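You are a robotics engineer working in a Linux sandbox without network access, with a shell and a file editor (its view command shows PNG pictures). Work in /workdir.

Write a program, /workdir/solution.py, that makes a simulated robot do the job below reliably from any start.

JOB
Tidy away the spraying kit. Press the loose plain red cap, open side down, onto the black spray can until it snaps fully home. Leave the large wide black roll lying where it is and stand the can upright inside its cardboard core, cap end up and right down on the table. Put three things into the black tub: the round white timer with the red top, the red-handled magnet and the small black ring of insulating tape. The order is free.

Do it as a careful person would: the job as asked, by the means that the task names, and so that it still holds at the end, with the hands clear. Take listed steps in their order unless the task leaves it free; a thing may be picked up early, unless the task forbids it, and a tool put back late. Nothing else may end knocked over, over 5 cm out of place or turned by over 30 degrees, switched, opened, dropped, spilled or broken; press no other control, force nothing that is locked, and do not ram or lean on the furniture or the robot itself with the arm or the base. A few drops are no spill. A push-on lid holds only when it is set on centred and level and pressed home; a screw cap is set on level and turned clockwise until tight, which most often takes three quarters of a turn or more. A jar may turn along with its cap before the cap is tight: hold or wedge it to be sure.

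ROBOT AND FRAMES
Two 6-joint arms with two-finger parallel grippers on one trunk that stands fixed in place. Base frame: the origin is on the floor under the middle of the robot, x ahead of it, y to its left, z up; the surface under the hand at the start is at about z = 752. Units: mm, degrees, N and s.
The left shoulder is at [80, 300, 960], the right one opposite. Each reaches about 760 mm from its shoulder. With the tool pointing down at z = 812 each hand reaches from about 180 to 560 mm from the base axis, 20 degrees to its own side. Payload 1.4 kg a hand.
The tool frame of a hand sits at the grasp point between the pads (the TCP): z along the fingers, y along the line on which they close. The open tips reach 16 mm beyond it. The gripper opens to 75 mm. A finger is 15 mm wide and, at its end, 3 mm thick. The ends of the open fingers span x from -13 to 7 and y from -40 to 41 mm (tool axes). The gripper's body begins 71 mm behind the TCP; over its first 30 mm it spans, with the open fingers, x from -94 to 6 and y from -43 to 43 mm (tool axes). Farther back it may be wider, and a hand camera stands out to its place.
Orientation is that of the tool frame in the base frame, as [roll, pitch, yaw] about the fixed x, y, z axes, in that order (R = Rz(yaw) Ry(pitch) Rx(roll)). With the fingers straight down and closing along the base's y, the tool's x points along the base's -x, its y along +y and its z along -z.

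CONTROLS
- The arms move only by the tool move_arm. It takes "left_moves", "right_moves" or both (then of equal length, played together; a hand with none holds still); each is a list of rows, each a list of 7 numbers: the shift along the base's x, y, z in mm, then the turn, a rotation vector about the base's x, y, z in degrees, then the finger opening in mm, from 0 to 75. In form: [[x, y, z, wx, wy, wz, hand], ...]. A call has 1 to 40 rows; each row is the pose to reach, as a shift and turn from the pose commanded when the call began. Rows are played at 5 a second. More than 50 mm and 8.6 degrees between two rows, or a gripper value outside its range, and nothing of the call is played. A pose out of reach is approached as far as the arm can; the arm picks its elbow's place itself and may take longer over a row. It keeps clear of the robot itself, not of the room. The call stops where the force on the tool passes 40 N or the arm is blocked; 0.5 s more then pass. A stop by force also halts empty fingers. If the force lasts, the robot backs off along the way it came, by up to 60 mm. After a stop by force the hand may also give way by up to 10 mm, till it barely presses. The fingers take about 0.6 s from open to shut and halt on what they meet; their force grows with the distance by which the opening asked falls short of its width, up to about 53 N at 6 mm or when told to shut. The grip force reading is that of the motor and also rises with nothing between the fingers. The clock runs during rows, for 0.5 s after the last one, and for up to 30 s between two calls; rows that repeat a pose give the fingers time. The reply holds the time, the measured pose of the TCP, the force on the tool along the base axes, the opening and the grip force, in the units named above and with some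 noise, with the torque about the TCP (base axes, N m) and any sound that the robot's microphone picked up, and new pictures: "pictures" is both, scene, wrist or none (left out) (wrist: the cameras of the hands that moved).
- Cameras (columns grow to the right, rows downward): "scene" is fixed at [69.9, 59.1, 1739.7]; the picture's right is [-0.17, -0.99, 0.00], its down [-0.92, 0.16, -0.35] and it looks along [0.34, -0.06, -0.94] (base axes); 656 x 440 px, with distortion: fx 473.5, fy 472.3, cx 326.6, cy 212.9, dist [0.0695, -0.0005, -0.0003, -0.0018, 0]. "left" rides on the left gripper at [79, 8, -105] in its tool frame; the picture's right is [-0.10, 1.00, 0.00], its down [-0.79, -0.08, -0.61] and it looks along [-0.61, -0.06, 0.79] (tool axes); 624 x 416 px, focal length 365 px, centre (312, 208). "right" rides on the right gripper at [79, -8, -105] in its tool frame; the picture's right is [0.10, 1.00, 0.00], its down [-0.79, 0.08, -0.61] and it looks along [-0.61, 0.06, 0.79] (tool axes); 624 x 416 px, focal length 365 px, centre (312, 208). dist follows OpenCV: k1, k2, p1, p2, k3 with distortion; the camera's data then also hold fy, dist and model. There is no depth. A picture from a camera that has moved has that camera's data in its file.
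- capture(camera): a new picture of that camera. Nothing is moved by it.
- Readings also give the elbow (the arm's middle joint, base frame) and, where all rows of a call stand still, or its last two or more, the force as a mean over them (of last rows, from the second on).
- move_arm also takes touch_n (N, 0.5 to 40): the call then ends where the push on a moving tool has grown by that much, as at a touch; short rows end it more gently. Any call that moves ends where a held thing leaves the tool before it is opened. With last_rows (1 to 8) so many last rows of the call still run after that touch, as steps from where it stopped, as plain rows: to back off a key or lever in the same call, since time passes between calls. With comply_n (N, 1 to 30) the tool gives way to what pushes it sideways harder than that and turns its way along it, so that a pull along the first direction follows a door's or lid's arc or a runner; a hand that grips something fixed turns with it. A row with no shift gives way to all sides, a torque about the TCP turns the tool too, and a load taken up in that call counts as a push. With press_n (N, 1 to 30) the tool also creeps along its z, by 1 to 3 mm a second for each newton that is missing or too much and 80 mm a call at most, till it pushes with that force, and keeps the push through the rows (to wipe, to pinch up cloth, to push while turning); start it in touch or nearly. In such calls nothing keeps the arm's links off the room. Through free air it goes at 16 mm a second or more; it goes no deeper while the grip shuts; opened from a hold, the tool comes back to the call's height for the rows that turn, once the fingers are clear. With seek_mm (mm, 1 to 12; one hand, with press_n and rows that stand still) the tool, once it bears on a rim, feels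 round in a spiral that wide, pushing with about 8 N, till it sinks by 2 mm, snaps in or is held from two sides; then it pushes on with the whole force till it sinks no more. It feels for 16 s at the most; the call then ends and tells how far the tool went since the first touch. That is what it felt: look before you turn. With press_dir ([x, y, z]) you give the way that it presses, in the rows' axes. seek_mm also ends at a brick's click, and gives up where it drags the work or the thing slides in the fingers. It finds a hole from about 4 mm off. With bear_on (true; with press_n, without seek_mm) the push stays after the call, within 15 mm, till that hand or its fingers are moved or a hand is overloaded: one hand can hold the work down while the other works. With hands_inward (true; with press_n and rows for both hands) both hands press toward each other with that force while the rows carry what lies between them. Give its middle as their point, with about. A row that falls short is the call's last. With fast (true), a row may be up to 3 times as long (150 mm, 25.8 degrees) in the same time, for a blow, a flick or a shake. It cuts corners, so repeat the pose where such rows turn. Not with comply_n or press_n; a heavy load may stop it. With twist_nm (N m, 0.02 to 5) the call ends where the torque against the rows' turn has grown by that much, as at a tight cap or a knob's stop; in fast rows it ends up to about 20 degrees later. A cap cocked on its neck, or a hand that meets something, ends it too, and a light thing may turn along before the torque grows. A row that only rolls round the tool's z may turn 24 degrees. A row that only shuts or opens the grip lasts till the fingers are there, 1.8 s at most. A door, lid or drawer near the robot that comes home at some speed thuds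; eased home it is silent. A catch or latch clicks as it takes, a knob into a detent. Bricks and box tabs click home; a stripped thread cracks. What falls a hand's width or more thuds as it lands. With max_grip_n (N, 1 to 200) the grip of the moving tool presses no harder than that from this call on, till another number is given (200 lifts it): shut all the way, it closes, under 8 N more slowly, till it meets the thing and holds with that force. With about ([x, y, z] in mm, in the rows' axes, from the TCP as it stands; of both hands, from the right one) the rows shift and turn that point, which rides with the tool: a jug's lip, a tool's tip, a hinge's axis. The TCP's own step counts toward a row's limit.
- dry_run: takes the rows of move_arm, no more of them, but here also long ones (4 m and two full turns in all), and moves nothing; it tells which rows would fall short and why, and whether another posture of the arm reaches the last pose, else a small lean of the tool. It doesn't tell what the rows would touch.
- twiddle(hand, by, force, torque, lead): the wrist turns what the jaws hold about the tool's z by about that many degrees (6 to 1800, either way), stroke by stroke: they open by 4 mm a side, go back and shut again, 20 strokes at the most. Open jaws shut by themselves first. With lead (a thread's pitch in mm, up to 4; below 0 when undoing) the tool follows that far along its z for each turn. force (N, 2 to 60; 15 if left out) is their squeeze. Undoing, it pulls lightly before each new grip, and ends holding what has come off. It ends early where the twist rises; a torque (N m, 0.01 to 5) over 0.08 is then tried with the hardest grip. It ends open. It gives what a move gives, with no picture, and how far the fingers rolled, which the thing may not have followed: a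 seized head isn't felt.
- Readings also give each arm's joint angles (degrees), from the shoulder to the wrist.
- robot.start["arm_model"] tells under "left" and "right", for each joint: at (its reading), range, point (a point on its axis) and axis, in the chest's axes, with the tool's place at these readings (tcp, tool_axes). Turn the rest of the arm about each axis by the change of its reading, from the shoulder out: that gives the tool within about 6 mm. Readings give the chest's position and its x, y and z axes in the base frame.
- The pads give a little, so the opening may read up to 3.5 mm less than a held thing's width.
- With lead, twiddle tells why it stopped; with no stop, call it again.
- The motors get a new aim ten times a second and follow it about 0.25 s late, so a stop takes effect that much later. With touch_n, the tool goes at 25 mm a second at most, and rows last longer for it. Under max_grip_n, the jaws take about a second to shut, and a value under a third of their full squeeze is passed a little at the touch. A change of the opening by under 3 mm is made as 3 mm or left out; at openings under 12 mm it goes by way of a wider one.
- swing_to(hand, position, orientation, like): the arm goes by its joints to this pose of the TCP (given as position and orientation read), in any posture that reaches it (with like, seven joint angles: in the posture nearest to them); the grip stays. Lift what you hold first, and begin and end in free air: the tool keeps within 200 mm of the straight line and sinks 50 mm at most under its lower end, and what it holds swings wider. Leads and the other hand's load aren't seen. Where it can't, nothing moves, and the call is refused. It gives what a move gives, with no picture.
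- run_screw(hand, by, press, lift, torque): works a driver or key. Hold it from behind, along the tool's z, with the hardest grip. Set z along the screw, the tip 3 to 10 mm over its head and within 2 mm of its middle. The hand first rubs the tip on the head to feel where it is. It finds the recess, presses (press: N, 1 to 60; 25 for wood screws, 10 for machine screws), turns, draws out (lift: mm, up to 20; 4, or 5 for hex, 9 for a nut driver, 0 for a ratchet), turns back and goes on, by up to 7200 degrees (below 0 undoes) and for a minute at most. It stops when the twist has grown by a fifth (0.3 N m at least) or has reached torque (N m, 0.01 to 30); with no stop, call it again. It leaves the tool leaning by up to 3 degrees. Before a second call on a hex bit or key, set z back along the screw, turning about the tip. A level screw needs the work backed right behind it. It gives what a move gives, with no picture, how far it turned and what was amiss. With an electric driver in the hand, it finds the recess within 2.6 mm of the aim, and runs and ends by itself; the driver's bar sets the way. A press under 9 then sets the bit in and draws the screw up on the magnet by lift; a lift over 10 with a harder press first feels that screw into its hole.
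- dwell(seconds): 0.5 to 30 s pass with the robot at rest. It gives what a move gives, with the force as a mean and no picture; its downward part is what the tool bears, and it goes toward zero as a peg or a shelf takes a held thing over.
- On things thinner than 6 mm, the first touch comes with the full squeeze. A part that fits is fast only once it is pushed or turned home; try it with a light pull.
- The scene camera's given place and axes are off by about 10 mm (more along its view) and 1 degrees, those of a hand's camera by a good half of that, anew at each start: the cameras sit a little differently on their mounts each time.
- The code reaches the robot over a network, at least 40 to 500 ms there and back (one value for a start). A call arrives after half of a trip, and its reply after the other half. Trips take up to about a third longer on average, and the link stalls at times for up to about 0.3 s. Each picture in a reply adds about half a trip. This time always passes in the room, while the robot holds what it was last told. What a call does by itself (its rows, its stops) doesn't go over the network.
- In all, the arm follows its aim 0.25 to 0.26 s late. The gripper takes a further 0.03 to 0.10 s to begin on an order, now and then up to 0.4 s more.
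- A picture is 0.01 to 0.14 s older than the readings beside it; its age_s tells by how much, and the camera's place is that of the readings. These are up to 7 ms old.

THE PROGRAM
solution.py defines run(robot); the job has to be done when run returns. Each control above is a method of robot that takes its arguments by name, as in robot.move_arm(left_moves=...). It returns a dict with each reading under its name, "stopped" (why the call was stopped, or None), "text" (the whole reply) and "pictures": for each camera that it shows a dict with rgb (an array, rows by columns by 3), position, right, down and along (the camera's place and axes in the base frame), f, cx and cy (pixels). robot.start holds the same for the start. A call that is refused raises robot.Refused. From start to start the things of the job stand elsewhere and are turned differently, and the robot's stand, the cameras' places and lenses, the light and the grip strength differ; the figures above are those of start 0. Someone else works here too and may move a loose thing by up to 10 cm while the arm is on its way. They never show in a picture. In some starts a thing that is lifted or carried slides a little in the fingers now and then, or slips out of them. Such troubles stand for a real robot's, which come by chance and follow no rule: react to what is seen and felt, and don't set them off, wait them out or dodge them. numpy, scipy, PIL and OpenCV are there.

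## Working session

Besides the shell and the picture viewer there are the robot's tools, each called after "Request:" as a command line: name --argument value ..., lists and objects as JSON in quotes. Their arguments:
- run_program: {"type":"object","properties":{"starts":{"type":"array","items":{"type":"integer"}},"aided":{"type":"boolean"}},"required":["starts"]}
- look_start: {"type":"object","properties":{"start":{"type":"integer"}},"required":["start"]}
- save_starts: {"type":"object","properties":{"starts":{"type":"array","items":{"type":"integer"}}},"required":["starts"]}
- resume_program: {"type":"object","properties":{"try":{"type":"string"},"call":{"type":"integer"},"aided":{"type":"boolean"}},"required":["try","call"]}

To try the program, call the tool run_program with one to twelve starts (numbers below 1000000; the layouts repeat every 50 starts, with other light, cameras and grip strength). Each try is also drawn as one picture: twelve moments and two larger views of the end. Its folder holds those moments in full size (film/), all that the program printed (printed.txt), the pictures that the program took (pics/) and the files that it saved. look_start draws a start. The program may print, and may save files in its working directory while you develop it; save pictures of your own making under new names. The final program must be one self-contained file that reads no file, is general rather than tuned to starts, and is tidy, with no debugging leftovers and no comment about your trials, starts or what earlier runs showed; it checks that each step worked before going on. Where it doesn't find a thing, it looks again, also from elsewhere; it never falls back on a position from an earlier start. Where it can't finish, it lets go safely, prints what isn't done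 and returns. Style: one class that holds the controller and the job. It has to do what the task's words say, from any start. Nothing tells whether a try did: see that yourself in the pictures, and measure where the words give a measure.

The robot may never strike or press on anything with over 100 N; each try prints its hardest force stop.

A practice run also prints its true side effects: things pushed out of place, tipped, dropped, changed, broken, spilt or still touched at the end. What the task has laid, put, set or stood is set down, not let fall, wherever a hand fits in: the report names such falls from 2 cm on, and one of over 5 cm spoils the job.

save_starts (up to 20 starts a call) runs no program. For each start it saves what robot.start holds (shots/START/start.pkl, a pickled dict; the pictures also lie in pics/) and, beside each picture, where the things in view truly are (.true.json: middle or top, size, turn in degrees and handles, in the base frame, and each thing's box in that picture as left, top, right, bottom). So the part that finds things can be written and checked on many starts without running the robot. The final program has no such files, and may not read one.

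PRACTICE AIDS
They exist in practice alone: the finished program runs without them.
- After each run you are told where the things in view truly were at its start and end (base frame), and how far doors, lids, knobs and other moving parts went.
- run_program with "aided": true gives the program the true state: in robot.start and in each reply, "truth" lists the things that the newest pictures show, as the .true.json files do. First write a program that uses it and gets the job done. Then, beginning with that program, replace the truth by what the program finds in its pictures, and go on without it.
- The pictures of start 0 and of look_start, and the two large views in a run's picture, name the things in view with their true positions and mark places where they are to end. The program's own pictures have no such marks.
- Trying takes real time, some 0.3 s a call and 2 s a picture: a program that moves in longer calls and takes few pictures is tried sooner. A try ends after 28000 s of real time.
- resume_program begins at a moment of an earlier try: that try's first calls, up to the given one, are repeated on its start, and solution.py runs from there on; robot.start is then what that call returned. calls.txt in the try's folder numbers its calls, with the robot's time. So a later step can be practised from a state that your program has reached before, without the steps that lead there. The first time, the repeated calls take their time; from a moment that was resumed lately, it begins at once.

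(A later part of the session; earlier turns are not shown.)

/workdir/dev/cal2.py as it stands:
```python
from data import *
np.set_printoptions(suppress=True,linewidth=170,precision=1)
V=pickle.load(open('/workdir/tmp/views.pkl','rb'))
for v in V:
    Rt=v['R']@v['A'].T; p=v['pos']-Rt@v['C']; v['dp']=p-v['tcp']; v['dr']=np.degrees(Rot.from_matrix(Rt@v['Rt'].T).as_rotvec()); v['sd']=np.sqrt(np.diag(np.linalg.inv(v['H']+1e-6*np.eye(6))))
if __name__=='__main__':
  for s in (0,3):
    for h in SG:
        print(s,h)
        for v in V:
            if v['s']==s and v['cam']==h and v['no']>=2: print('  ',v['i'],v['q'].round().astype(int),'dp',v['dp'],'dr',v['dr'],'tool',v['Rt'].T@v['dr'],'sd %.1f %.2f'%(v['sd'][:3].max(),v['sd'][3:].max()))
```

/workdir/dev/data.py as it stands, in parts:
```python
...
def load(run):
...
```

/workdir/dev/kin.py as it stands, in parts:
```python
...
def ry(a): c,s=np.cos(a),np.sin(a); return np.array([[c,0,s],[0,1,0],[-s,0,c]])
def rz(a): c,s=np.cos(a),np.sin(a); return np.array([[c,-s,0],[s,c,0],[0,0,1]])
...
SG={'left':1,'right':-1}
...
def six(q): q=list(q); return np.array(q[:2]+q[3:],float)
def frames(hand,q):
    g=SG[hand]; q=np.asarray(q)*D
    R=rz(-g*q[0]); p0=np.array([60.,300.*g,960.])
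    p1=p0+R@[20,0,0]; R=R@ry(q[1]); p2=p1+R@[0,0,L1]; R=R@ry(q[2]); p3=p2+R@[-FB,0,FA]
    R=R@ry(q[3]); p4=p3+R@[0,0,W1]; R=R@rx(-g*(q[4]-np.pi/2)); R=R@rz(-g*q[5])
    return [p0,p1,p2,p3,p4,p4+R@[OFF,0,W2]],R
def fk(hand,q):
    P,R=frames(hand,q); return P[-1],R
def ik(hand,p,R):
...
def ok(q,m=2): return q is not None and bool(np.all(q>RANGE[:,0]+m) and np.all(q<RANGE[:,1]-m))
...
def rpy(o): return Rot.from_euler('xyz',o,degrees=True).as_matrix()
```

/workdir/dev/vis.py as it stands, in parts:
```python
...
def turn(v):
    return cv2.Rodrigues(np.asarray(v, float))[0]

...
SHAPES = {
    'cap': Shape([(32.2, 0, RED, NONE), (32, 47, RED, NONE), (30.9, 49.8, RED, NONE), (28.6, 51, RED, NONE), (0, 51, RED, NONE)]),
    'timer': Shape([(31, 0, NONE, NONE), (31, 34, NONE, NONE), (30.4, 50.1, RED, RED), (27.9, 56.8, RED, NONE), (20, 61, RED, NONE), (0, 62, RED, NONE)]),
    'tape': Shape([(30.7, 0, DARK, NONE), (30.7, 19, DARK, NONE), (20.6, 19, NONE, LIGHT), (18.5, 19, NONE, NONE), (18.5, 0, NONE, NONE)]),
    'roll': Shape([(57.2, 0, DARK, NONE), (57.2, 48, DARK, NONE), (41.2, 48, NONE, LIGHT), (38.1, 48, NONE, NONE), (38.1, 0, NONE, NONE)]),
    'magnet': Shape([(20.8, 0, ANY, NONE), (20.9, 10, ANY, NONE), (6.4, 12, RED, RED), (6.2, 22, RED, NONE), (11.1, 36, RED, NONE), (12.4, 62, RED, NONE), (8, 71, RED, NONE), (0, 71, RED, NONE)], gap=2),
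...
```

```bash
cd /workdir/dev; cat > cal3.py <<'EOF'
from cal2 import *
from scipy.optimize import least_squares
np.set_printoptions(suppress=True,linewidth=200,precision=2)
def torques(h,q):
    P,R=frames(h,q); ax=rz(-SG[h]*q[0]*D)@[0,1,0]
    masses=[((P[1]+P[2])/2,1.0),((P[2]+P[3])/2,1.0),(P[3],.4),(P[4],.4),(P[4]+R@[0,0,70],.7)]
    def tq(p0,a,ms): return sum(np.cross(c-p0,[0,0,-9.81e-3*m])@a for c,m in ms)
    a5=rz(-SG[h]*q[0]*D)@ry((q[1]+q[2]+q[3])*D)@[-SG[h],0,0]
    return np.array([0,tq(P[1],ax,masses),tq(P[2],ax,masses[1:]),tq(P[3],ax,masses[3:]),tq(P[4],a5,masses[4:]),0])
names=['q']*6+['bt']*3+['br']*2+['tt']*3+['tr']*3+['k']*4
def pred(h,v,x):
    q=v['q']+x[:6]; q[1:5]+=x[17:21]*v['tau'][1:5]
    p,R=fk(h,q); p0,R0=fk(h,v['q']); b=np.array([60,300*SG[h],960.]); Rb=turn([x[9]*D,x[10]*D,0])
    p=b+Rb@(p+R@x[11:14]-b)+x[6:9]; R=Rb@R@turn(x[14:17]*D)
    Rt=R@R0.T@v['Rt']; p=p-p0+v['tcp']
    return p+Rt@v['C'],Rt@v['A']
for v in V: v['tau']=torques(v['cam'],v['q'])
for label,sig in (('q+bt+k',dict(q=3,bt=20,br=.001,tt=.7,tr=.2,k=1)),('q+tt+k',dict(q=3,bt=.01,br=.001,tt=20,tr=.2,k=1)),('all',dict(q=3,bt=20,br=1,tt=20,tr=1,k=1))):
  print(label)
  for s in (0,3,8,16):
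    for h in SG:
        vs=[v for v in V if v['s']==s and v['cam']==h and v['no']>=2 and v['inl']>.7]
        sg=np.array([sig[n] for n in names])
        def raw(x,v):
            p,R=pred(h,v,x); return np.r_[v['pos']-p,np.degrees(Rot.from_matrix(v['R']@R.T).as_rotvec())]
        Ls=[np.linalg.cholesky(np.linalg.inv(np.linalg.inv(v['H'])*2+np.diag([.3**2]*3+[.07**2]*3))).T for v in vs]
        f=lambda x:np.r_[np.concatenate([L@raw(x,v) for L,v in zip(Ls,vs)]),x/sg]
        o=least_squares(f,np.zeros(21),loss='soft_l1'); r=np.array([raw(o.x,v) for v in vs]); x=o.x
        print(s,h[0],len(vs),'cost %.0f'%o.cost,'res',1.48*np.median(np.abs(r),0),'q',x[:6],'bt',x[6:9].round(1),'br',x[9:11],'tt',x[11:14].round(1),'tr',x[14:17].round(1),'k',x[17:])
print(V[0]['tau'])
EOF
python3 cal3.py
```

```text
q+bt+k
0 l 13 cost 69 res [2.01 1.42 2.19 0.36 0.46 0.22] q [ 0.36 -2.57  2.14  0.13  1.78  1.31] bt [ 6.6 -3.9 -3.2] br [ 0. -0.] tt [-0.1  0.  -0.5] tr [-0.  0. -0.] k [ 0.11 -0.12  1.02  0.04]
0 r 9 cost 61 res [0.41 0.79 0.47 0.28 0.09 0.26] q [-0.16 -0.56 -0.6  -0.8  -0.94 -3.44] bt [ 0.2 -0.5  2.9] br [-0. -0.] tt [ 0.2  1.3 -0.4] tr [ 0.2 -0.1 -0.1] k [0.05 0.26 0.22 0.08]
3 l 15 cost 58 res [0.8  0.46 0.49 0.12 0.09 0.16] q [-0.51 -1.3   0.97  3.82 -0.5  -0.76] bt [19.3 -0.4 -2.7] br [ 0. -0.] tt [ 0.7 -1.6 -0.4] tr [ 0.4 -0.1  0. ] k [ 0.1  -0.08  1.47  0.26]
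3 r 17 cost 85 res [0.52 0.98 0.46 0.19 0.12 0.15] q [-0.52  0.21 -0.98 -1.74 -0.37  0.41] bt [-5.1 -0.5  3.2] br [-0. -0.] tt [ 3.2  3.1 -1.3] tr [ 0.3 -0.3 -0. ] k [0.04 0.16 0.83 0.46]
8 l 17 cost 59 res [0.58 0.87 0.62 0.16 0.13 0.14] q [ 0.46 -0.65  0.18 -1.27  1.47 -5.39] bt [-4.8 -5.  -0.3] br [-0. -0.] tt [ 0.6  0.2 -1.6] tr [ 0.  -0.2  0. ] k [ 0.05 -0.02  0.43 -0.29]
8 r 13 cost 51 res [1.   0.73 0.51 0.16 0.16 0.19] q [ 1.23 -0.69  0.28 -2.2   3.31  0.11] bt [-6.8  1.3  2.2] br [-0. -0.] tt [ 1.5  0.6 -0. ] tr [ 0.3 -0.1 -0. ] k [ 0.06 -0.02  0.83  1.13]
16 l 16 cost 89 res [0.53 0.78 1.43 0.16 0.13 0.07] q [-0.41 -0.85  0.6  -3.27 -1.7  -4.28] bt [-11.3   0.3  -1.3] br [ 0. -0.] tt [ 0.5 -0.7 -2.6] tr [ 0.  -0.1  0. ] k [ 0.03 -0.02  0.31 -0.21]
16 r 17 cost 104 res [0.66 1.43 1.25 0.14 0.13 0.17] q [-0.79 -0.33  0.19  0.63 -2.34  0.31] bt [ 4.2 -3.2  2.2] br [-0. -0.] tt [1.8 1.2 0.1] tr [ 0.  -0.5 -0. ] k [ 0.1  -0.04  1.09 -0.56]
q+tt+k
0 l 13 cost 87 res [1.2  1.86 1.   0.59 0.4  0.26] q [ 0.43  0.63 -0.04  0.12  1.77  1.33] bt [ 0. -0. -0.] br [ 0. -0.] tt [ 0.5  0.3 -1.9] tr [-0. -0. -0.] k [-0.02 -0.09  0.76  0.05]
0 r 9 cost 59 res [0.47 0.76 0.34 0.25 0.12 0.26] q [-0.32 -0.18 -0.66 -0.68 -0.76 -3.62] bt [ 0. -0.  0.] br [-0. -0.] tt [ 1.   2.5 -2.9] tr [ 0. -0. -0.] k [0.03 0.2  0.03 0.08]
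3 l 15 cost 306 res [1.46 9.93 3.05 0.33 0.19 0.2 ] q [-1.9   2.14 -1.35  2.64 -0.08 -1.95] bt [ 0. -0. -0.] br [ 0. -0.] tt [ 0.3 -2.6  5.1] tr [1.2 1.1 0. ] k [-0.11 -0.13  2.18  0.12]
3 r 17 cost 105 res [0.58 0.92 0.63 0.3  0.07 0.18] q [-0.06 -0.45 -0.35 -1.22 -0.21  0.77] bt [-0. -0.  0.] br [-0. -0.] tt [ 4.   2.6 -4. ] tr [ 0.3 -0.4  0. ] k [0.06 0.09 0.39 0.47]
8 l 17 cost 86 res [0.78 1.3  0.6  0.12 0.14 0.16] q [ 0.7  -0.91  1.72 -1.64  1.39 -5.2 ] bt [-0. -0.  0.] br [ 0. -0.] tt [ 1.1 -4.3 -2.7] tr [-0.1 -0.1  0. ] k [ 0.05 -0.22  0.35 -0.78]
8 r 13 cost 90 res [1.52 1.66 1.95 0.16 0.22 0.2 ] q [ 1.37 -1.2   1.89 -1.74  3.56  0.22] bt [-0. -0.  0.] br [-0. -0.] tt [ 2.5  5.1 -3.2] tr [ 0.2 -0.2  0. ] k [ 0.09 -0.28  0.61  0.31]
16 l 16 cost 217 res [2.02 3.58 2.86 0.27 0.27 0.09] q [-0.3  -2.2   3.08 -3.18 -2.23 -4.24] bt [-0.  0. -0.] br [ 0. -0.] tt [ 3.2 -2.8 -6.2] tr [-0.5 -0.3  0. ] k [ 0.1  -0.23 -0.05 -0.01]
16 r 17 cost 132 res [1.06 1.6  1.15 0.15 0.07 0.17] q [-1.08  0.23 -0.37  0.67 -2.39  0.02] bt [ 0. -0.  0.] br [-0. -0.] tt [ 1.5 -1.2 -1.1] tr [-0.  -0.4  0. ] k [ 0.07 -0.04  1.07 -0.81]
all
0 l 13 cost 45 res [2.34 1.65 1.02 0.29 0.32 0.12] q [ 0.4   0.08  0.72 -0.15  1.36  1.32] bt [ 1.6 -4.6 -2.3] br [-0.06 -1.28] tt [ 0.5  3.7 -0.9] tr [-0.   0.2 -0.1] k [ 0.05 -0.01  0.79  0.01]
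0 r 9 cost 30 res [0.34 0.41 0.28 0.11 0.16 0.17] q [ 0.05  0.69  0.7  -0.76 -1.12 -2.87] bt [ 1.5 -1.6  0.8] br [-0.21 -1.23] tt [ 1.5  0.6 -2.4] tr [ 0.  -0.  -0.2] k [ 0.05 -0.03  0.09  0.  ]
3 l 15 cost 45 res [0.79 0.66 0.82 0.11 0.1  0.13] q [-0.34 -0.73  0.72  3.98 -0.76 -0.48] bt [19.1  0.3 -2.6] br [ 0.11 -0.4 ] tt [ 0.3 -0.4 -0.7] tr [ 0.3 -0.2  0.1] k [ 0.09 -0.05  1.03  0.03]
3 r 17 cost 36 res [0.5  0.54 0.34 0.08 0.04 0.15] q [-0.13  0.3   0.21 -1.63 -0.58  0.93] bt [-4.5 -1.3  0.2] br [-0.17 -0.84] tt [ 1.5  0.3 -2. ] tr [0.2 0.  0.1] k [0.03 0.01 0.25 1.06]
8 l 17 cost 51 res [0.5  0.67 0.53 0.06 0.11 0.14] q [ 0.45 -0.01  0.02 -1.32  1.5  -5.11] bt [-5.4 -5.1 -1.6] br [-0.24 -0.51] tt [ 0.7  0.7 -2.2] tr [ 0.1 -0.1  0.3] k [ 0.04 -0.02  0.42 -0.03]
8 r 13 cost 37 res [0.66 0.35 0.28 0.06 0.08 0.13] q [ 1.27 -0.01 -0.   -2.17  3.02  0.25] bt [-6.5  0.2  4.1] br [-0.09 -0.42] tt [1.9 0.7 0.7] tr [ 0.4 -0.2  0. ] k [0.04 0.05 0.48 1.7 ]
16 l 16 cost 48 res [0.45 0.98 1.26 0.16 0.14 0.12] q [-0.42 -0.11  0.78 -3.46 -2.17 -3.83] bt [-11.7   0.8  -0.9] br [ 0.06 -0.92] tt [ 1.1  0.4 -2.1] tr [-0.1  0.1  0.3] k [ 0.05 -0.06  0.34 -0.45]
16 r 17 cost 38 res [0.38 0.73 0.5  0.11 0.05 0.11] q [-0.63  0.48 -0.12  0.81 -2.75  0.72] bt [ 4.  -4.5 -0.5] br [-0.36 -0.96] tt [ 0.3  0.2 -1.1] tr [-0.1 -0.2  0.1] k [0.04 0.05 0.45 0.78]
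[ 0.    8.24  4.75  0.   -0.    0.  ]
```

```bash
cd /workdir
cd dev; cat > servo.py <<'EOF'
from data import *
np.set_printoptions(suppress=True,linewidth=200,precision=2)
def track(run,h):
    log=pickle.load(open(f'/workdir/runs/{run}/log.pkl','rb')); r0=log[0][2]
    q=six(r0[h+'_joint angles']); p,R=np.array(r0[h+'_position']),rpy(r0[h+'_orientation']); out=[]
    for n,k,r in log[1:]:
        if h+'_moves' in k and n=='move_arm':
            rows=np.array(k[h+'_moves']); 
            qs=[ik(h,p+row[:3],turn(row[3:6]*D)@R) for row in np.vstack([np.zeros(7),rows])]
            p=p+rows[-1,:3]; R=turn(rows[-1,3:6]*D)@R; qm=six(r[h+'_joint angles'])
            if qs[-1] is None: continue
            dq=[b-a for a,b in zip(qs,qs[1:]) if a is not None and b is not None and np.abs(b-a).max()>1e-6]
            out.append(dict(qc=qs[-1],qm=qm,dq=dq[-1] if dq else np.zeros(6),tot=qm-q,ep=np.array(r[h+'_position'])-p,F=r[h+'_wrist_force'])); q=qm
    return out
if __name__=='__main__':
  for run,h in (('003_start0','left'),('004_start8','right')):
    print(run,h)
    for o in track(run,h)[:38:(1 if h=='left' else 2)]: print(o['qm'].round().astype(int),'e',o['qc']-o['qm'],'dq',o['dq'].round(1),'ep',o['ep'].round(1))
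EOF
python3 servo.py
```

```text
003_start0 left
[ 0 25 74 82 90  0] e [-0.12 -0.49 -0.73  0.22 -0.   -0.02] dq [ 0.   0.3 -8.   7.7  0.   0. ] ep [-1.6 -0.5 -4.9]
[20  4 98 67 90  0] e [-0.17 -0.7   0.77 -0.77  0.16  0.01] dq [ 5.7 -4.3  4.7 -3.1  0.4  0.7] ep [-0.3 -1.3  0.1]
[ 20   4 100  66  90   0] e [-0.03 -0.56  0.67 -0.72  0.51  0.23] dq [ 0.  -0.2  1.3 -0.9  0.2  0.2] ep [-0.6 -1.5  0.4]
[30 28 74 78 90  0] e [-0.03  0.78 -0.6   0.12  0.17 -0.13] dq [  2.8   9.2 -11.2   5.3  -0.1  -0.4] ep [-2.1  0.6  2.3]
[30 30 71 79 90  0] e [ 0.04  0.52 -0.24 -0.08  0.06 -0.4 ] dq [ 0.1  1.5 -1.7  1.1 -0.3 -0.4] ep [-1.2  0.5  2.3]
[30 34 89 56 90  0] e [-0.11  0.23  1.36 -0.79 -0.04 -0.59] dq [ 0.   2.4  4.9 -7.3 -0.  -0.1] ep [ 3.5 -3.1  6.5]
[30 34 91 55 90  0] e [-0.05 -0.09  0.71 -0.33 -0.14 -0.38] dq [-0.1 -0.3  1.7 -0.7 -0.1 -0.2] ep [ 1.8 -1.7  2.3]
[ 30  14 129   8  90   0] e [-0.31 -0.53  0.77 -0.74 -0.21 -0.35] dq [ -0.   -3.1   7.1 -10.1  -0.    0.1] ep [-0.2 -1.4 -0.8]
[ 30  13 130   8  90   0] e [-0.22 -0.73  0.62 -0.89 -0.1  -0.31] dq [-0.1 -0.6  0.3 -0.6  0.   0. ] ep [-1.6 -0.5 -2.5]
[ 32  15 131  32  90   0] e [0.34 0.57 0.35 0.28 0.01 0.04] dq [ 0.6  1.5  0.5  3.9 -0.   0.1] ep [ 4.8 -1.7  2.9]
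[ 32  17 131  33  90   0] e [ 0.25  0.32  0.01 -0.04  0.11  0.18] dq [ 0.5  1.8 -0.2  0.7 -0.   0.4] ep [1.1 0.3 1.3]
[ 32   5 119  57  90   0] e [ 0.32 -0.47 -0.55  0.12  0.21  0.49] dq [-0.  -3.1 -5.   7.8  0.   0. ] ep [-2.1  2.6 -3.5]
[ 32   4 119  57  90   0] e [ 0.29 -0.41 -0.62  0.23  0.22  0.38] dq [ 0.1 -0.6 -0.7  0.1  0.1  0.3] ep [-2.1  2.2 -3.6]
[19 35 75 49 90  0] e [-0.23  0.3   0.   -0.21 -0.1   0.22] dq [-1.2  5.2 -7.8 -0.2 -0.   0.8] ep [-1.3 -0.9  2. ]
[19 36 75 49 90  0] e [-0.2   0.35  0.34 -0.29 -0.13  0.13] dq [-0.5  0.5  0.4 -0.2 -0.4 -0.1] ep [ 0.5 -1.2  4.2]
[15 45 81  9 90  0] e [-0.25  0.68 -0.11 -0.08  0.1  -0.08] dq [-0.8  3.6  0.1 -9.9 -0.   0.2] ep [-0.2 -2.8  5.5]
[15 45 81  9 90  0] e [-0.34  0.51 -0.26 -0.05 -0.17 -0.25] dq [-0.1  0.2 -0.2  0.   0.2 -0.3] ep [-1.3 -2.2  3.4]
[29 36 69 46 90  0] e [ 0.29 -0.92 -0.57  0.38  0.13  0.04] dq [ 3.2 -0.3 -5.2  8.4 -0.2  0.3] ep [ -0.1   2.6 -10.9]
[30 35 68 47 90  0] e [ 0.31 -0.88 -0.75  0.53  0.29  0.38] dq [ 0.6 -1.  -1.3  0.9  0.4  0.4] ep [  0.2   2.6 -11.3]
[31 40 68 26 90  0] e [ 0.16  0.45  0.26 -0.71 -0.    0.07] dq [ 0.4  2.4  0.2 -7.6  0.   0. ] ep [-0.5  1.7  4.6]
[31 41 69 24 90  0] e [-0.04  0.56  0.29 -0.25 -0.06 -0.17] dq [-0.2  1.4  0.6 -0.9 -0.4 -0.2] ep [0.1 0.1 6.9]
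[30 10 88 52 90  0] e [-0.06 -0.51  0.68  0.23  0.24  0.12] dq [-0.1 -4.5  1.3  5.8 -0.  -0.1] ep [ 2.3 -2.8  1.1]
[30  9 88 53 90  0] e [-0.14 -0.71  0.36  0.26  0.21  0.03] dq [-0.1 -0.8 -0.3  0.9  0.4  0.3] ep [ 1.5 -2.9 -2. ]
[-11  -4 103  61  87 -10] e [-0.1   0.24  0.25  0.27 -0.31 -0.4 ] dq [-6.9  0.6 -0.2  1.  -0.4 -2.6] ep [1.7 0.3 2.4]
[-11  -4 103  61  87 -10] e [-0.16  0.42 -0.23  0.38 -0.27 -0.35] dq [-0.2  0.3 -0.5  0.2 -0.1 -0.2] ep [ 0.5 -0.3  1.2]
[-11  -4 103  61  87 -10] e [-0.22  0.49 -0.72  0.7  -0.23 -0.4 ] dq [-0.2  0.3 -0.5  0.2 -0.1 -0.2] ep [-0.5 -0.7 -0.7]
[-11  -4 102  61  87 -10] e [-0.18  0.47 -0.5   0.42 -0.18 -0.36] dq [-0.2  0.3 -0.5  0.2 -0.1 -0.2] ep [-0.7 -0.5 -0.1]
[-11  -4 102  61  87 -10] e [-0.04  0.44 -0.69  0.55 -0.13 -0.31] dq [-0.2  0.3 -0.5  0.2 -0.1 -0.2] ep [-0.8 -0.2 -0.7]
[-11  -4 102  61  87 -10] e [ 0.02  0.27 -0.2   0.32 -0.18 -0.16] dq [ 0.2 -0.3  0.5 -0.2  0.1  0.2] ep [0.3 0.3 0.3]
[-11  -4 102  61  87 -10] e [-0.02 -0.01  0.18  0.1  -0.13 -0.  ] dq [ 0.2 -0.3  0.5 -0.2  0.1  0.2] ep [1.1 0.7 1.2]
[-11  -4 103  61  87 -10] e [ 0.14 -0.28  0.37 -0.12 -0.07  0.15] dq [ 0.2 -0.3  0.5 -0.2  0.1  0.2] ep [0.8 1.2 0.4]
[-11  -4 103  61  87 -10] e [ 0.2  -0.36  0.25 -0.13 -0.01  0.2 ] dq [ 0.2 -0.3  0.5 -0.2  0.1  0.2] ep [ 0.3  0.9 -0.4]
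[-11  -4 104  61  87 -10] e [ 0.37 -0.43  0.13 -0.25  0.04  0.36] dq [ 0.2 -0.3  0.5 -0.2  0.1  0.2] ep [-0.1  1.7 -1.1]
[-11  -4 104  61  87 -10] e [ 0.13 -0.5   0.31 -0.26  0.1   0.31] dq [ 0.2 -0.3  0.5 -0.2  0.1  0.2] ep [ 0.1  0.8 -0.7]
[-11  -4 104  61  87 -10] e [-0.16  0.32 -0.83  0.38 -0.07 -0.15] dq [-0.5  0.8 -1.4  0.6 -0.2 -0.5] ep [-1.8 -1.  -2.6]
[-11  -4 102  61  87 -10] e [-0.24  0.44 -0.69  0.65 -0.13 -0.41] dq [-0.5  0.8 -1.5  0.7 -0.2 -0.5] ep [-0.2 -1.2 -1.1]
[-11  -4 102  61  87 -10] e [ 0.04 -0.38  0.47  0.08 -0.07  0.05] dq [ 0.5 -0.8  1.5 -0.7  0.2  0.5] ep [2.  0.9 0.8]
[-11  -4 104  61  87 -10] e [ 0.13 -0.5   0.31 -0.16  0.1   0.21] dq [ 0.5 -0.8  1.4 -0.6  0.2  0.5] ep [ 1.   0.9 -0.9]
004_start8 right
[-1  2 94 70 90  0] e [ 0.04 -0.04 -0.95  0.69 -0.07 -0.14] dq [-0.1 -5.  -2.1  3.4 -0.2 -0.1] ep [-0.8 -0.5 -4.7]
[27 33 49 78 90  0] e [-0.33  0.62 -0.85  0.23  0.1  -0.2 ] dq [-2.   5.2 -7.8  0.2  0.   0.3] ep [-3.5  1.2  0.2]
[13 15 79 72 90  0] e [-0.21 -0.48  0.12 -0.05 -0.08 -0.23] dq [0. 0. 0. 0. 0. 0.] ep [ 0.4  0.9 -2. ]
[13 15 79 72 90  0] e [-0.21 -0.48  0.12 -0.05 -0.08 -0.23] dq [0. 0. 0. 0. 0. 0.] ep [ 0.4  0.9 -2. ]
[ 20 -36 128  44  78 -19] e [ 0.24 -0.18  0.43 -0.41 -0.4  -0.25] dq [ 1.2 -6.9  5.1 -2.2 -2.1 -2.4] ep [ 0.6 -2.   0.7]
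[ 22 -32 158  10  78 -19] e [-0.21  0.37  0.41 -0.47 -0.36 -0.36] dq [ 0.   1.3  1.9 -3.2  0.   0. ] ep [0.1 0.6 2.8]
[ 21 -35 128  42  78 -19] e [ 0.01  0.19 -0.59  0.4   0.12  0.01] dq [-0.1  1.2 -7.7  6.5  0.  -0.1] ep [-0.8 -0.  -2.3]
[  4  -8 104  75  90  22] e [ 0.12 -0.09  0.51 -0.35  0.33  0.81] dq [-0.2 -0.4  2.6 -2.3  0.1  0.4] ep [ 0.3 -0.3  1.9]
[ 36 -32 129  36  84  15] e [ 0.08 -0.1  -0.03 -0.14 -0.12 -0.17] dq [ 3.3 -1.2  2.7 -5.6 -0.3 -1.5] ep [-0.1 -0.8 -1.1]
[ 36 -31 129  35  83  14] e [-0.57  0.02 -0.25  0.35 -0.45 -0.49] dq [-0.2  0.4 -7.9  7.6 -0.1 -0.1] ep [-0.8  1.6 -0.1]
[ 37 -20 118  50  81 -16] e [-0.11  0.07  0.43 -0.26 -0.33 -0.62] dq [ 0.2 -0.2  4.3 -4.2 -0.1 -0.1] ep [0.  0.1 2.2]
[ 46 -13 112  46  90  -7] e [ 0.3   0.06 -0.32 -0.57  0.36  0.2 ] dq [ 4.2  3.3 -1.9 -3.7  5.   4.8] ep [-1.9 -3.1 -2.6]
[ 47  -5 140   8  91  -6] e [ 0.14  0.17  0.96 -0.88  0.27  0.23] dq [ 0.   1.4  1.4 -2.8  0.   0. ] ep [1.9 1.4 4.5]
[ 46 -13 112  44  91  -6] e [ 0.15 -0.52 -0.43  0.19  0.21  0.17] dq [-0.1  0.2 -8.3  8.1 -0.  -0. ] ep [-0.1  0.1 -4.7]
[62 38 46 65 91 15] e [-0.02  0.63  0.12 -0.05 -0.63  0.12] dq [-0.   0.8  0.8 -0.5 -0.7 -0. ] ep [ 1.3 -1.5  6.3]
[ 60  25  72  49  81 -14] e [-0.25 -0.78  0.14 -0.17 -0.53 -0.33] dq [-0.5 -2.4  3.9 -2.4 -2.2 -6. ] ep [-0.4  0.3 -5.9]
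[ 59  24  75  46  81 -15] e [-0.11 -0.79 -0.49  0.18  0.02 -0.43] dq [-0.   0.6 -9.9  9.8  0.1 -0.1] ep [-1.4  0.1 -8.4]
[ 40 -29 132  36  88 -20] e [-0.14 -0.06  0.46 -0.55  0.09  0.49] dq [ 0.  -0.1  4.5 -3.5  0.1  0.3] ep [-0.7  0.4  1.5]
[ 66  32  57  58  91 -18] e [ 0.15  1.05 -1.1   0.47 -0.52 -0.41] dq [  1.5  10.1 -15.8   6.9  -0.9  -1.2] ep [ 1.3 -3.5  2.9]
```

```bash
cd /workdir/dev; cat > servo2.py <<'EOF'
from data import *
np.set_printoptions(suppress=True,linewidth=200,precision=2)
def jac(h,q):
    p,R=fk(h,q); J=np.zeros((6,6))
    for j in range(6):
        p2,R2=fk(h,q+np.eye(6)[j]*.01); J[:3,j]=(p2-p)/1000/(.01*D); J[3:,j]=Rot.from_matrix(R2@R.T).as_rotvec()/(.01*D)
    return J
for run in ('003_start0','004_start3','004_start8','004_start16'):
  for h in SG:
    log=pickle.load(open(f'/workdir/runs/{run}/log.pkl','rb')); r0=log[0][2]
    p,R=np.array(r0[h+'_position']),rpy(r0[h+'_orientation']); E=[];T=[];Q=[]
    for n,k,r in log[1:]:
        if h+'_moves' in k and n=='move_arm':
            rows=np.array(k[h+'_moves']); p=p+rows[-1,:3]; R=turn(rows[-1,3:6]*D)@R; qc=ik(h,p,R); qm=ik(h,r[h+'_position'],rpy(r[h+'_orientation']))
            if not ok(qc,0): continue
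            E.append(qc-qm); T.append(-jac(h,qm).T@np.r_[r[h+'_wrist_force'],r[h+'_moment']]); Q.append(qm)
    E=np.array(E);T=np.array(T)
    c=[np.polyfit(E[:,j],T[:,j],1) for j in range(6)]
    print(run,h,'Nm/deg',np.array([a[0] for a in c]),'off',np.array([a[1] for a in c]),'res',np.array([np.std(T[:,j]-np.polyval(c[j],E[:,j])) for j in range(6)]),'|e|90',np.percentile(np.abs(E-np.median(E,0)),85,axis=0))
EOF
python3 servo2.py
```

```text
003_start0 left Nm/deg [ 0.4   0.05  1.68 -0.78 -0.1   0.19] off [ 0.07 -0.02 -0.06 -0.03 -0.04  0.01] res [0.2  0.6  0.92 0.8  0.11 0.05] |e|90 [0.27 0.69 0.86 0.67 0.22 0.37]
003_start0 right Nm/deg [ 0.72 -0.37  1.58 -0.93 -0.67  0.15] off [ 0.01  0.09  0.09 -0.06 -0.02  0.01] res [0.21 0.69 1.16 0.95 0.08 0.06] |e|90 [0.33 0.93 0.99 1.07 0.24 0.46]
004_start3 left Nm/deg [ 0.27  0.06  1.4  -0.83 -0.07  0.03] off [-0.04 -0.13  0.15 -0.06  0.01 -0.01] res [0.31 0.71 1.11 0.86 0.15 0.05] |e|90 [0.47 0.87 0.92 0.58 0.44 0.45]
004_start3 right Nm/deg [ 0.32 -0.04  1.03 -0.54 -0.09  0.1 ] off [-0.02 -0.23 -0.08 -0.25  0.01 -0.01] res [0.32 0.83 1.16 0.98 0.13 0.07] |e|90 [0.45 0.87 1.13 0.92 0.48 0.46]
004_start8 left Nm/deg [ 0.39 -0.12  1.72 -1.06 -0.01  0.12] off [-0.01 -0.16 -0.36 -0.28  0.03 -0.01] res [0.22 0.8  1.23 0.96 0.12 0.06] |e|90 [0.3  0.71 1.01 0.79 0.5  0.38]
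004_start8 right Nm/deg [ 0.33 -0.19  1.72 -0.84  0.12  0.09] off [-0.02 -0.17 -0.04 -0.21  0.03 -0.01] res [0.33 0.88 1.27 1.13 0.15 0.08] |e|90 [0.32 0.73 0.85 0.61 0.45 0.51]
004_start16 left Nm/deg [-0.01  0.02 -0.02 -0.01 -0.   -0.  ] off [ 0.02 -0.43 -0.16 -0.23  0.03  0.  ] res [0.26 0.7  1.36 0.88 0.13 0.1 ] |e|90 [16.21 18.   10.89 17.37  6.47  7.35]
004_start16 right Nm/deg [ 0.68  0.05  1.17 -0.63 -0.16  0.18] off [ 0.03 -0.1  -0.03 -0.25  0.    0.01] res [0.26 0.83 1.32 1.09 0.1  0.07] |e|90 [0.21 0.94 0.6  0.62 0.47 0.47]
```

```bash
cd /workdir; ls dev tmp runs; cat dev/kin.py; cat dev/base.py
```

```text
dev:
base.py
cal1.py
cal2.py
cal3.py
data.py
e1.py
e2.py
finger0.py
finger1.py
finger2.py
grip.py
kin.py
servo.py
servo2.py
vis.py

runs:
003_start0
004_start16
004_start3
004_start8

tmp:
finger.pkl
l.txt
m1.png
m2.png
mont.py
truth.py
views.pkl
zoom.py
import numpy as np
from scipy.spatial.transform import Rotation as Rot
def rx(a): c,s=np.cos(a),np.sin(a); return np.array([[1,0,0],[0,c,-s],[0,s,c]])
def ry(a): c,s=np.cos(a),np.sin(a); return np.array([[c,0,s],[0,1,0],[-s,0,c]])
def rz(a): c,s=np.cos(a),np.sin(a); return np.array([[c,-s,0],[s,c,0],[0,0,1]])
D=np.pi/180
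SG={'left':1,'right':-1}
L1=264.; FA=245.; FB=60.; W1=74.; W2=166.4; OFF=43.9
RANGE=np.array([[-148,173],[-88,118],[2,175],[-88,88],[2,178],[-118,118]],float)
def six(q): q=list(q); return np.array(q[:2]+q[3:],float)
def frames(hand,q):
    g=SG[hand]; q=np.asarray(q)*D
    R=rz(-g*q[0]); p0=np.array([60.,300.*g,960.])
    p1=p0+R@[20,0,0]; R=R@ry(q[1]); p2=p1+R@[0,0,L1]; R=R@ry(q[2]); p3=p2+R@[-FB,0,FA]
    R=R@ry(q[3]); p4=p3+R@[0,0,W1]; R=R@rx(-g*(q[4]-np.pi/2)); R=R@rz(-g*q[5])
    return [p0,p1,p2,p3,p4,p4+R@[OFF,0,W2]],R
def fk(hand,q):
    P,R=frames(hand,q); return P[-1],R
def ik(hand,p,R):
    g=SG[hand]; w=np.asarray(p)-R@[OFF,0,W2]-[60,300*g,960]
    a=np.arctan2(w[1],w[0]); M=rz(-a)@R
    pitch=np.arctan2(M[0,2],M[2,2]); 
    if pitch<-np.pi/3: pitch+=2*np.pi
    b=np.arcsin(np.clip(-M[1,2],-1,1))
    N=rx(-b)@ry(-pitch)@M; c=np.arctan2(N[1,0],N[0,0])
    r=np.hypot(w[0],w[1])-20-W1*np.sin(pitch); z=w[2]-W1*np.cos(pitch)
    L2=np.hypot(FA,FB); d2=r*r+z*z; ce=(d2-L1*L1-L2*L2)/(2*L1*L2)
    if abs(ce)>1: return None
    e=np.arccos(ce); q2=np.arctan2(r,z)-np.arctan2(L2*np.sin(e),L1+L2*np.cos(e)); q3=e+np.arctan2(FB,FA)
    return np.array([-g*a,q2,q3,pitch-q2-q3,np.pi/2-g*b,-g*c])/D
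def ok(q,m=2): return q is not None and bool(np.all(q>RANGE[:,0]+m) and np.all(q<RANGE[:,1]-m))
def toolR(az,tilt,roll=0):
    return rz(az*D)@ry(np.pi-tilt*D)@rz(roll*D)
def rpy(o): return Rot.from_euler('xyz',o,degrees=True).as_matrix()
import pickle, time
class Dev:
    def __init__(s,robot):
        s.r=robot; s.last=robot.start; s.log=[('start',{},robot.start)]; s.open={h:robot.start[h+'_opening'] for h in SG}
    def call(s,name,**k):
        r=getattr(s.r,name)(**k); s.log.append((name,k,dict(r)))
        if 'left_position' in r or 'right_position' in r: s.last={**s.last,**r}
        return r
    def pose(s,h): return np.array(s.last[h+'_position']),rpy(s.last[h+'_orientation'])
    def shift(s,h,d,w=(0,0,0),op=None,step=40,hold=0,**k):
        if op is not None: s.open[h]=op
        d=np.array(d,float); w=np.array(w,float)
        n=int(max(1,np.ceil(np.linalg.norm(d)/step),np.ceil(np.linalg.norm(w)/7)))
        rows=[[*(d*i/n),*(w*i/n),s.open[h]] for i in range(1,n+1)]
        rows+=[rows[-1]]*hold
        return s.call('move_arm',**{h+'_moves':[[float(v) for v in r] for r in rows]},**k)
    def goto(s,h,p,R,op=None,n=1,**k):
        for i in range(n):
            p0,R0=s.pose(h)
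            r=s.shift(h,np.array(p)-p0,np.degrees(Rot.from_matrix(R@R0.T).as_rotvec()),op,**(k if i==n-1 else {}))
            p1,R1=s.pose(h)
            print(h,'goto',np.round(p),'err',(p1-p).round(1),np.degrees(Rot.from_matrix(R1@R.T).as_rotvec()).round(1),'F',r[h+'_wrist_force'],r['stopped'])
        return r
    def az(s,h,p): return np.degrees(np.arctan2(p[1]-300*SG[h],p[0]-60))
    def save(s): pickle.dump(s.log,open('log.pkl','wb'))
```

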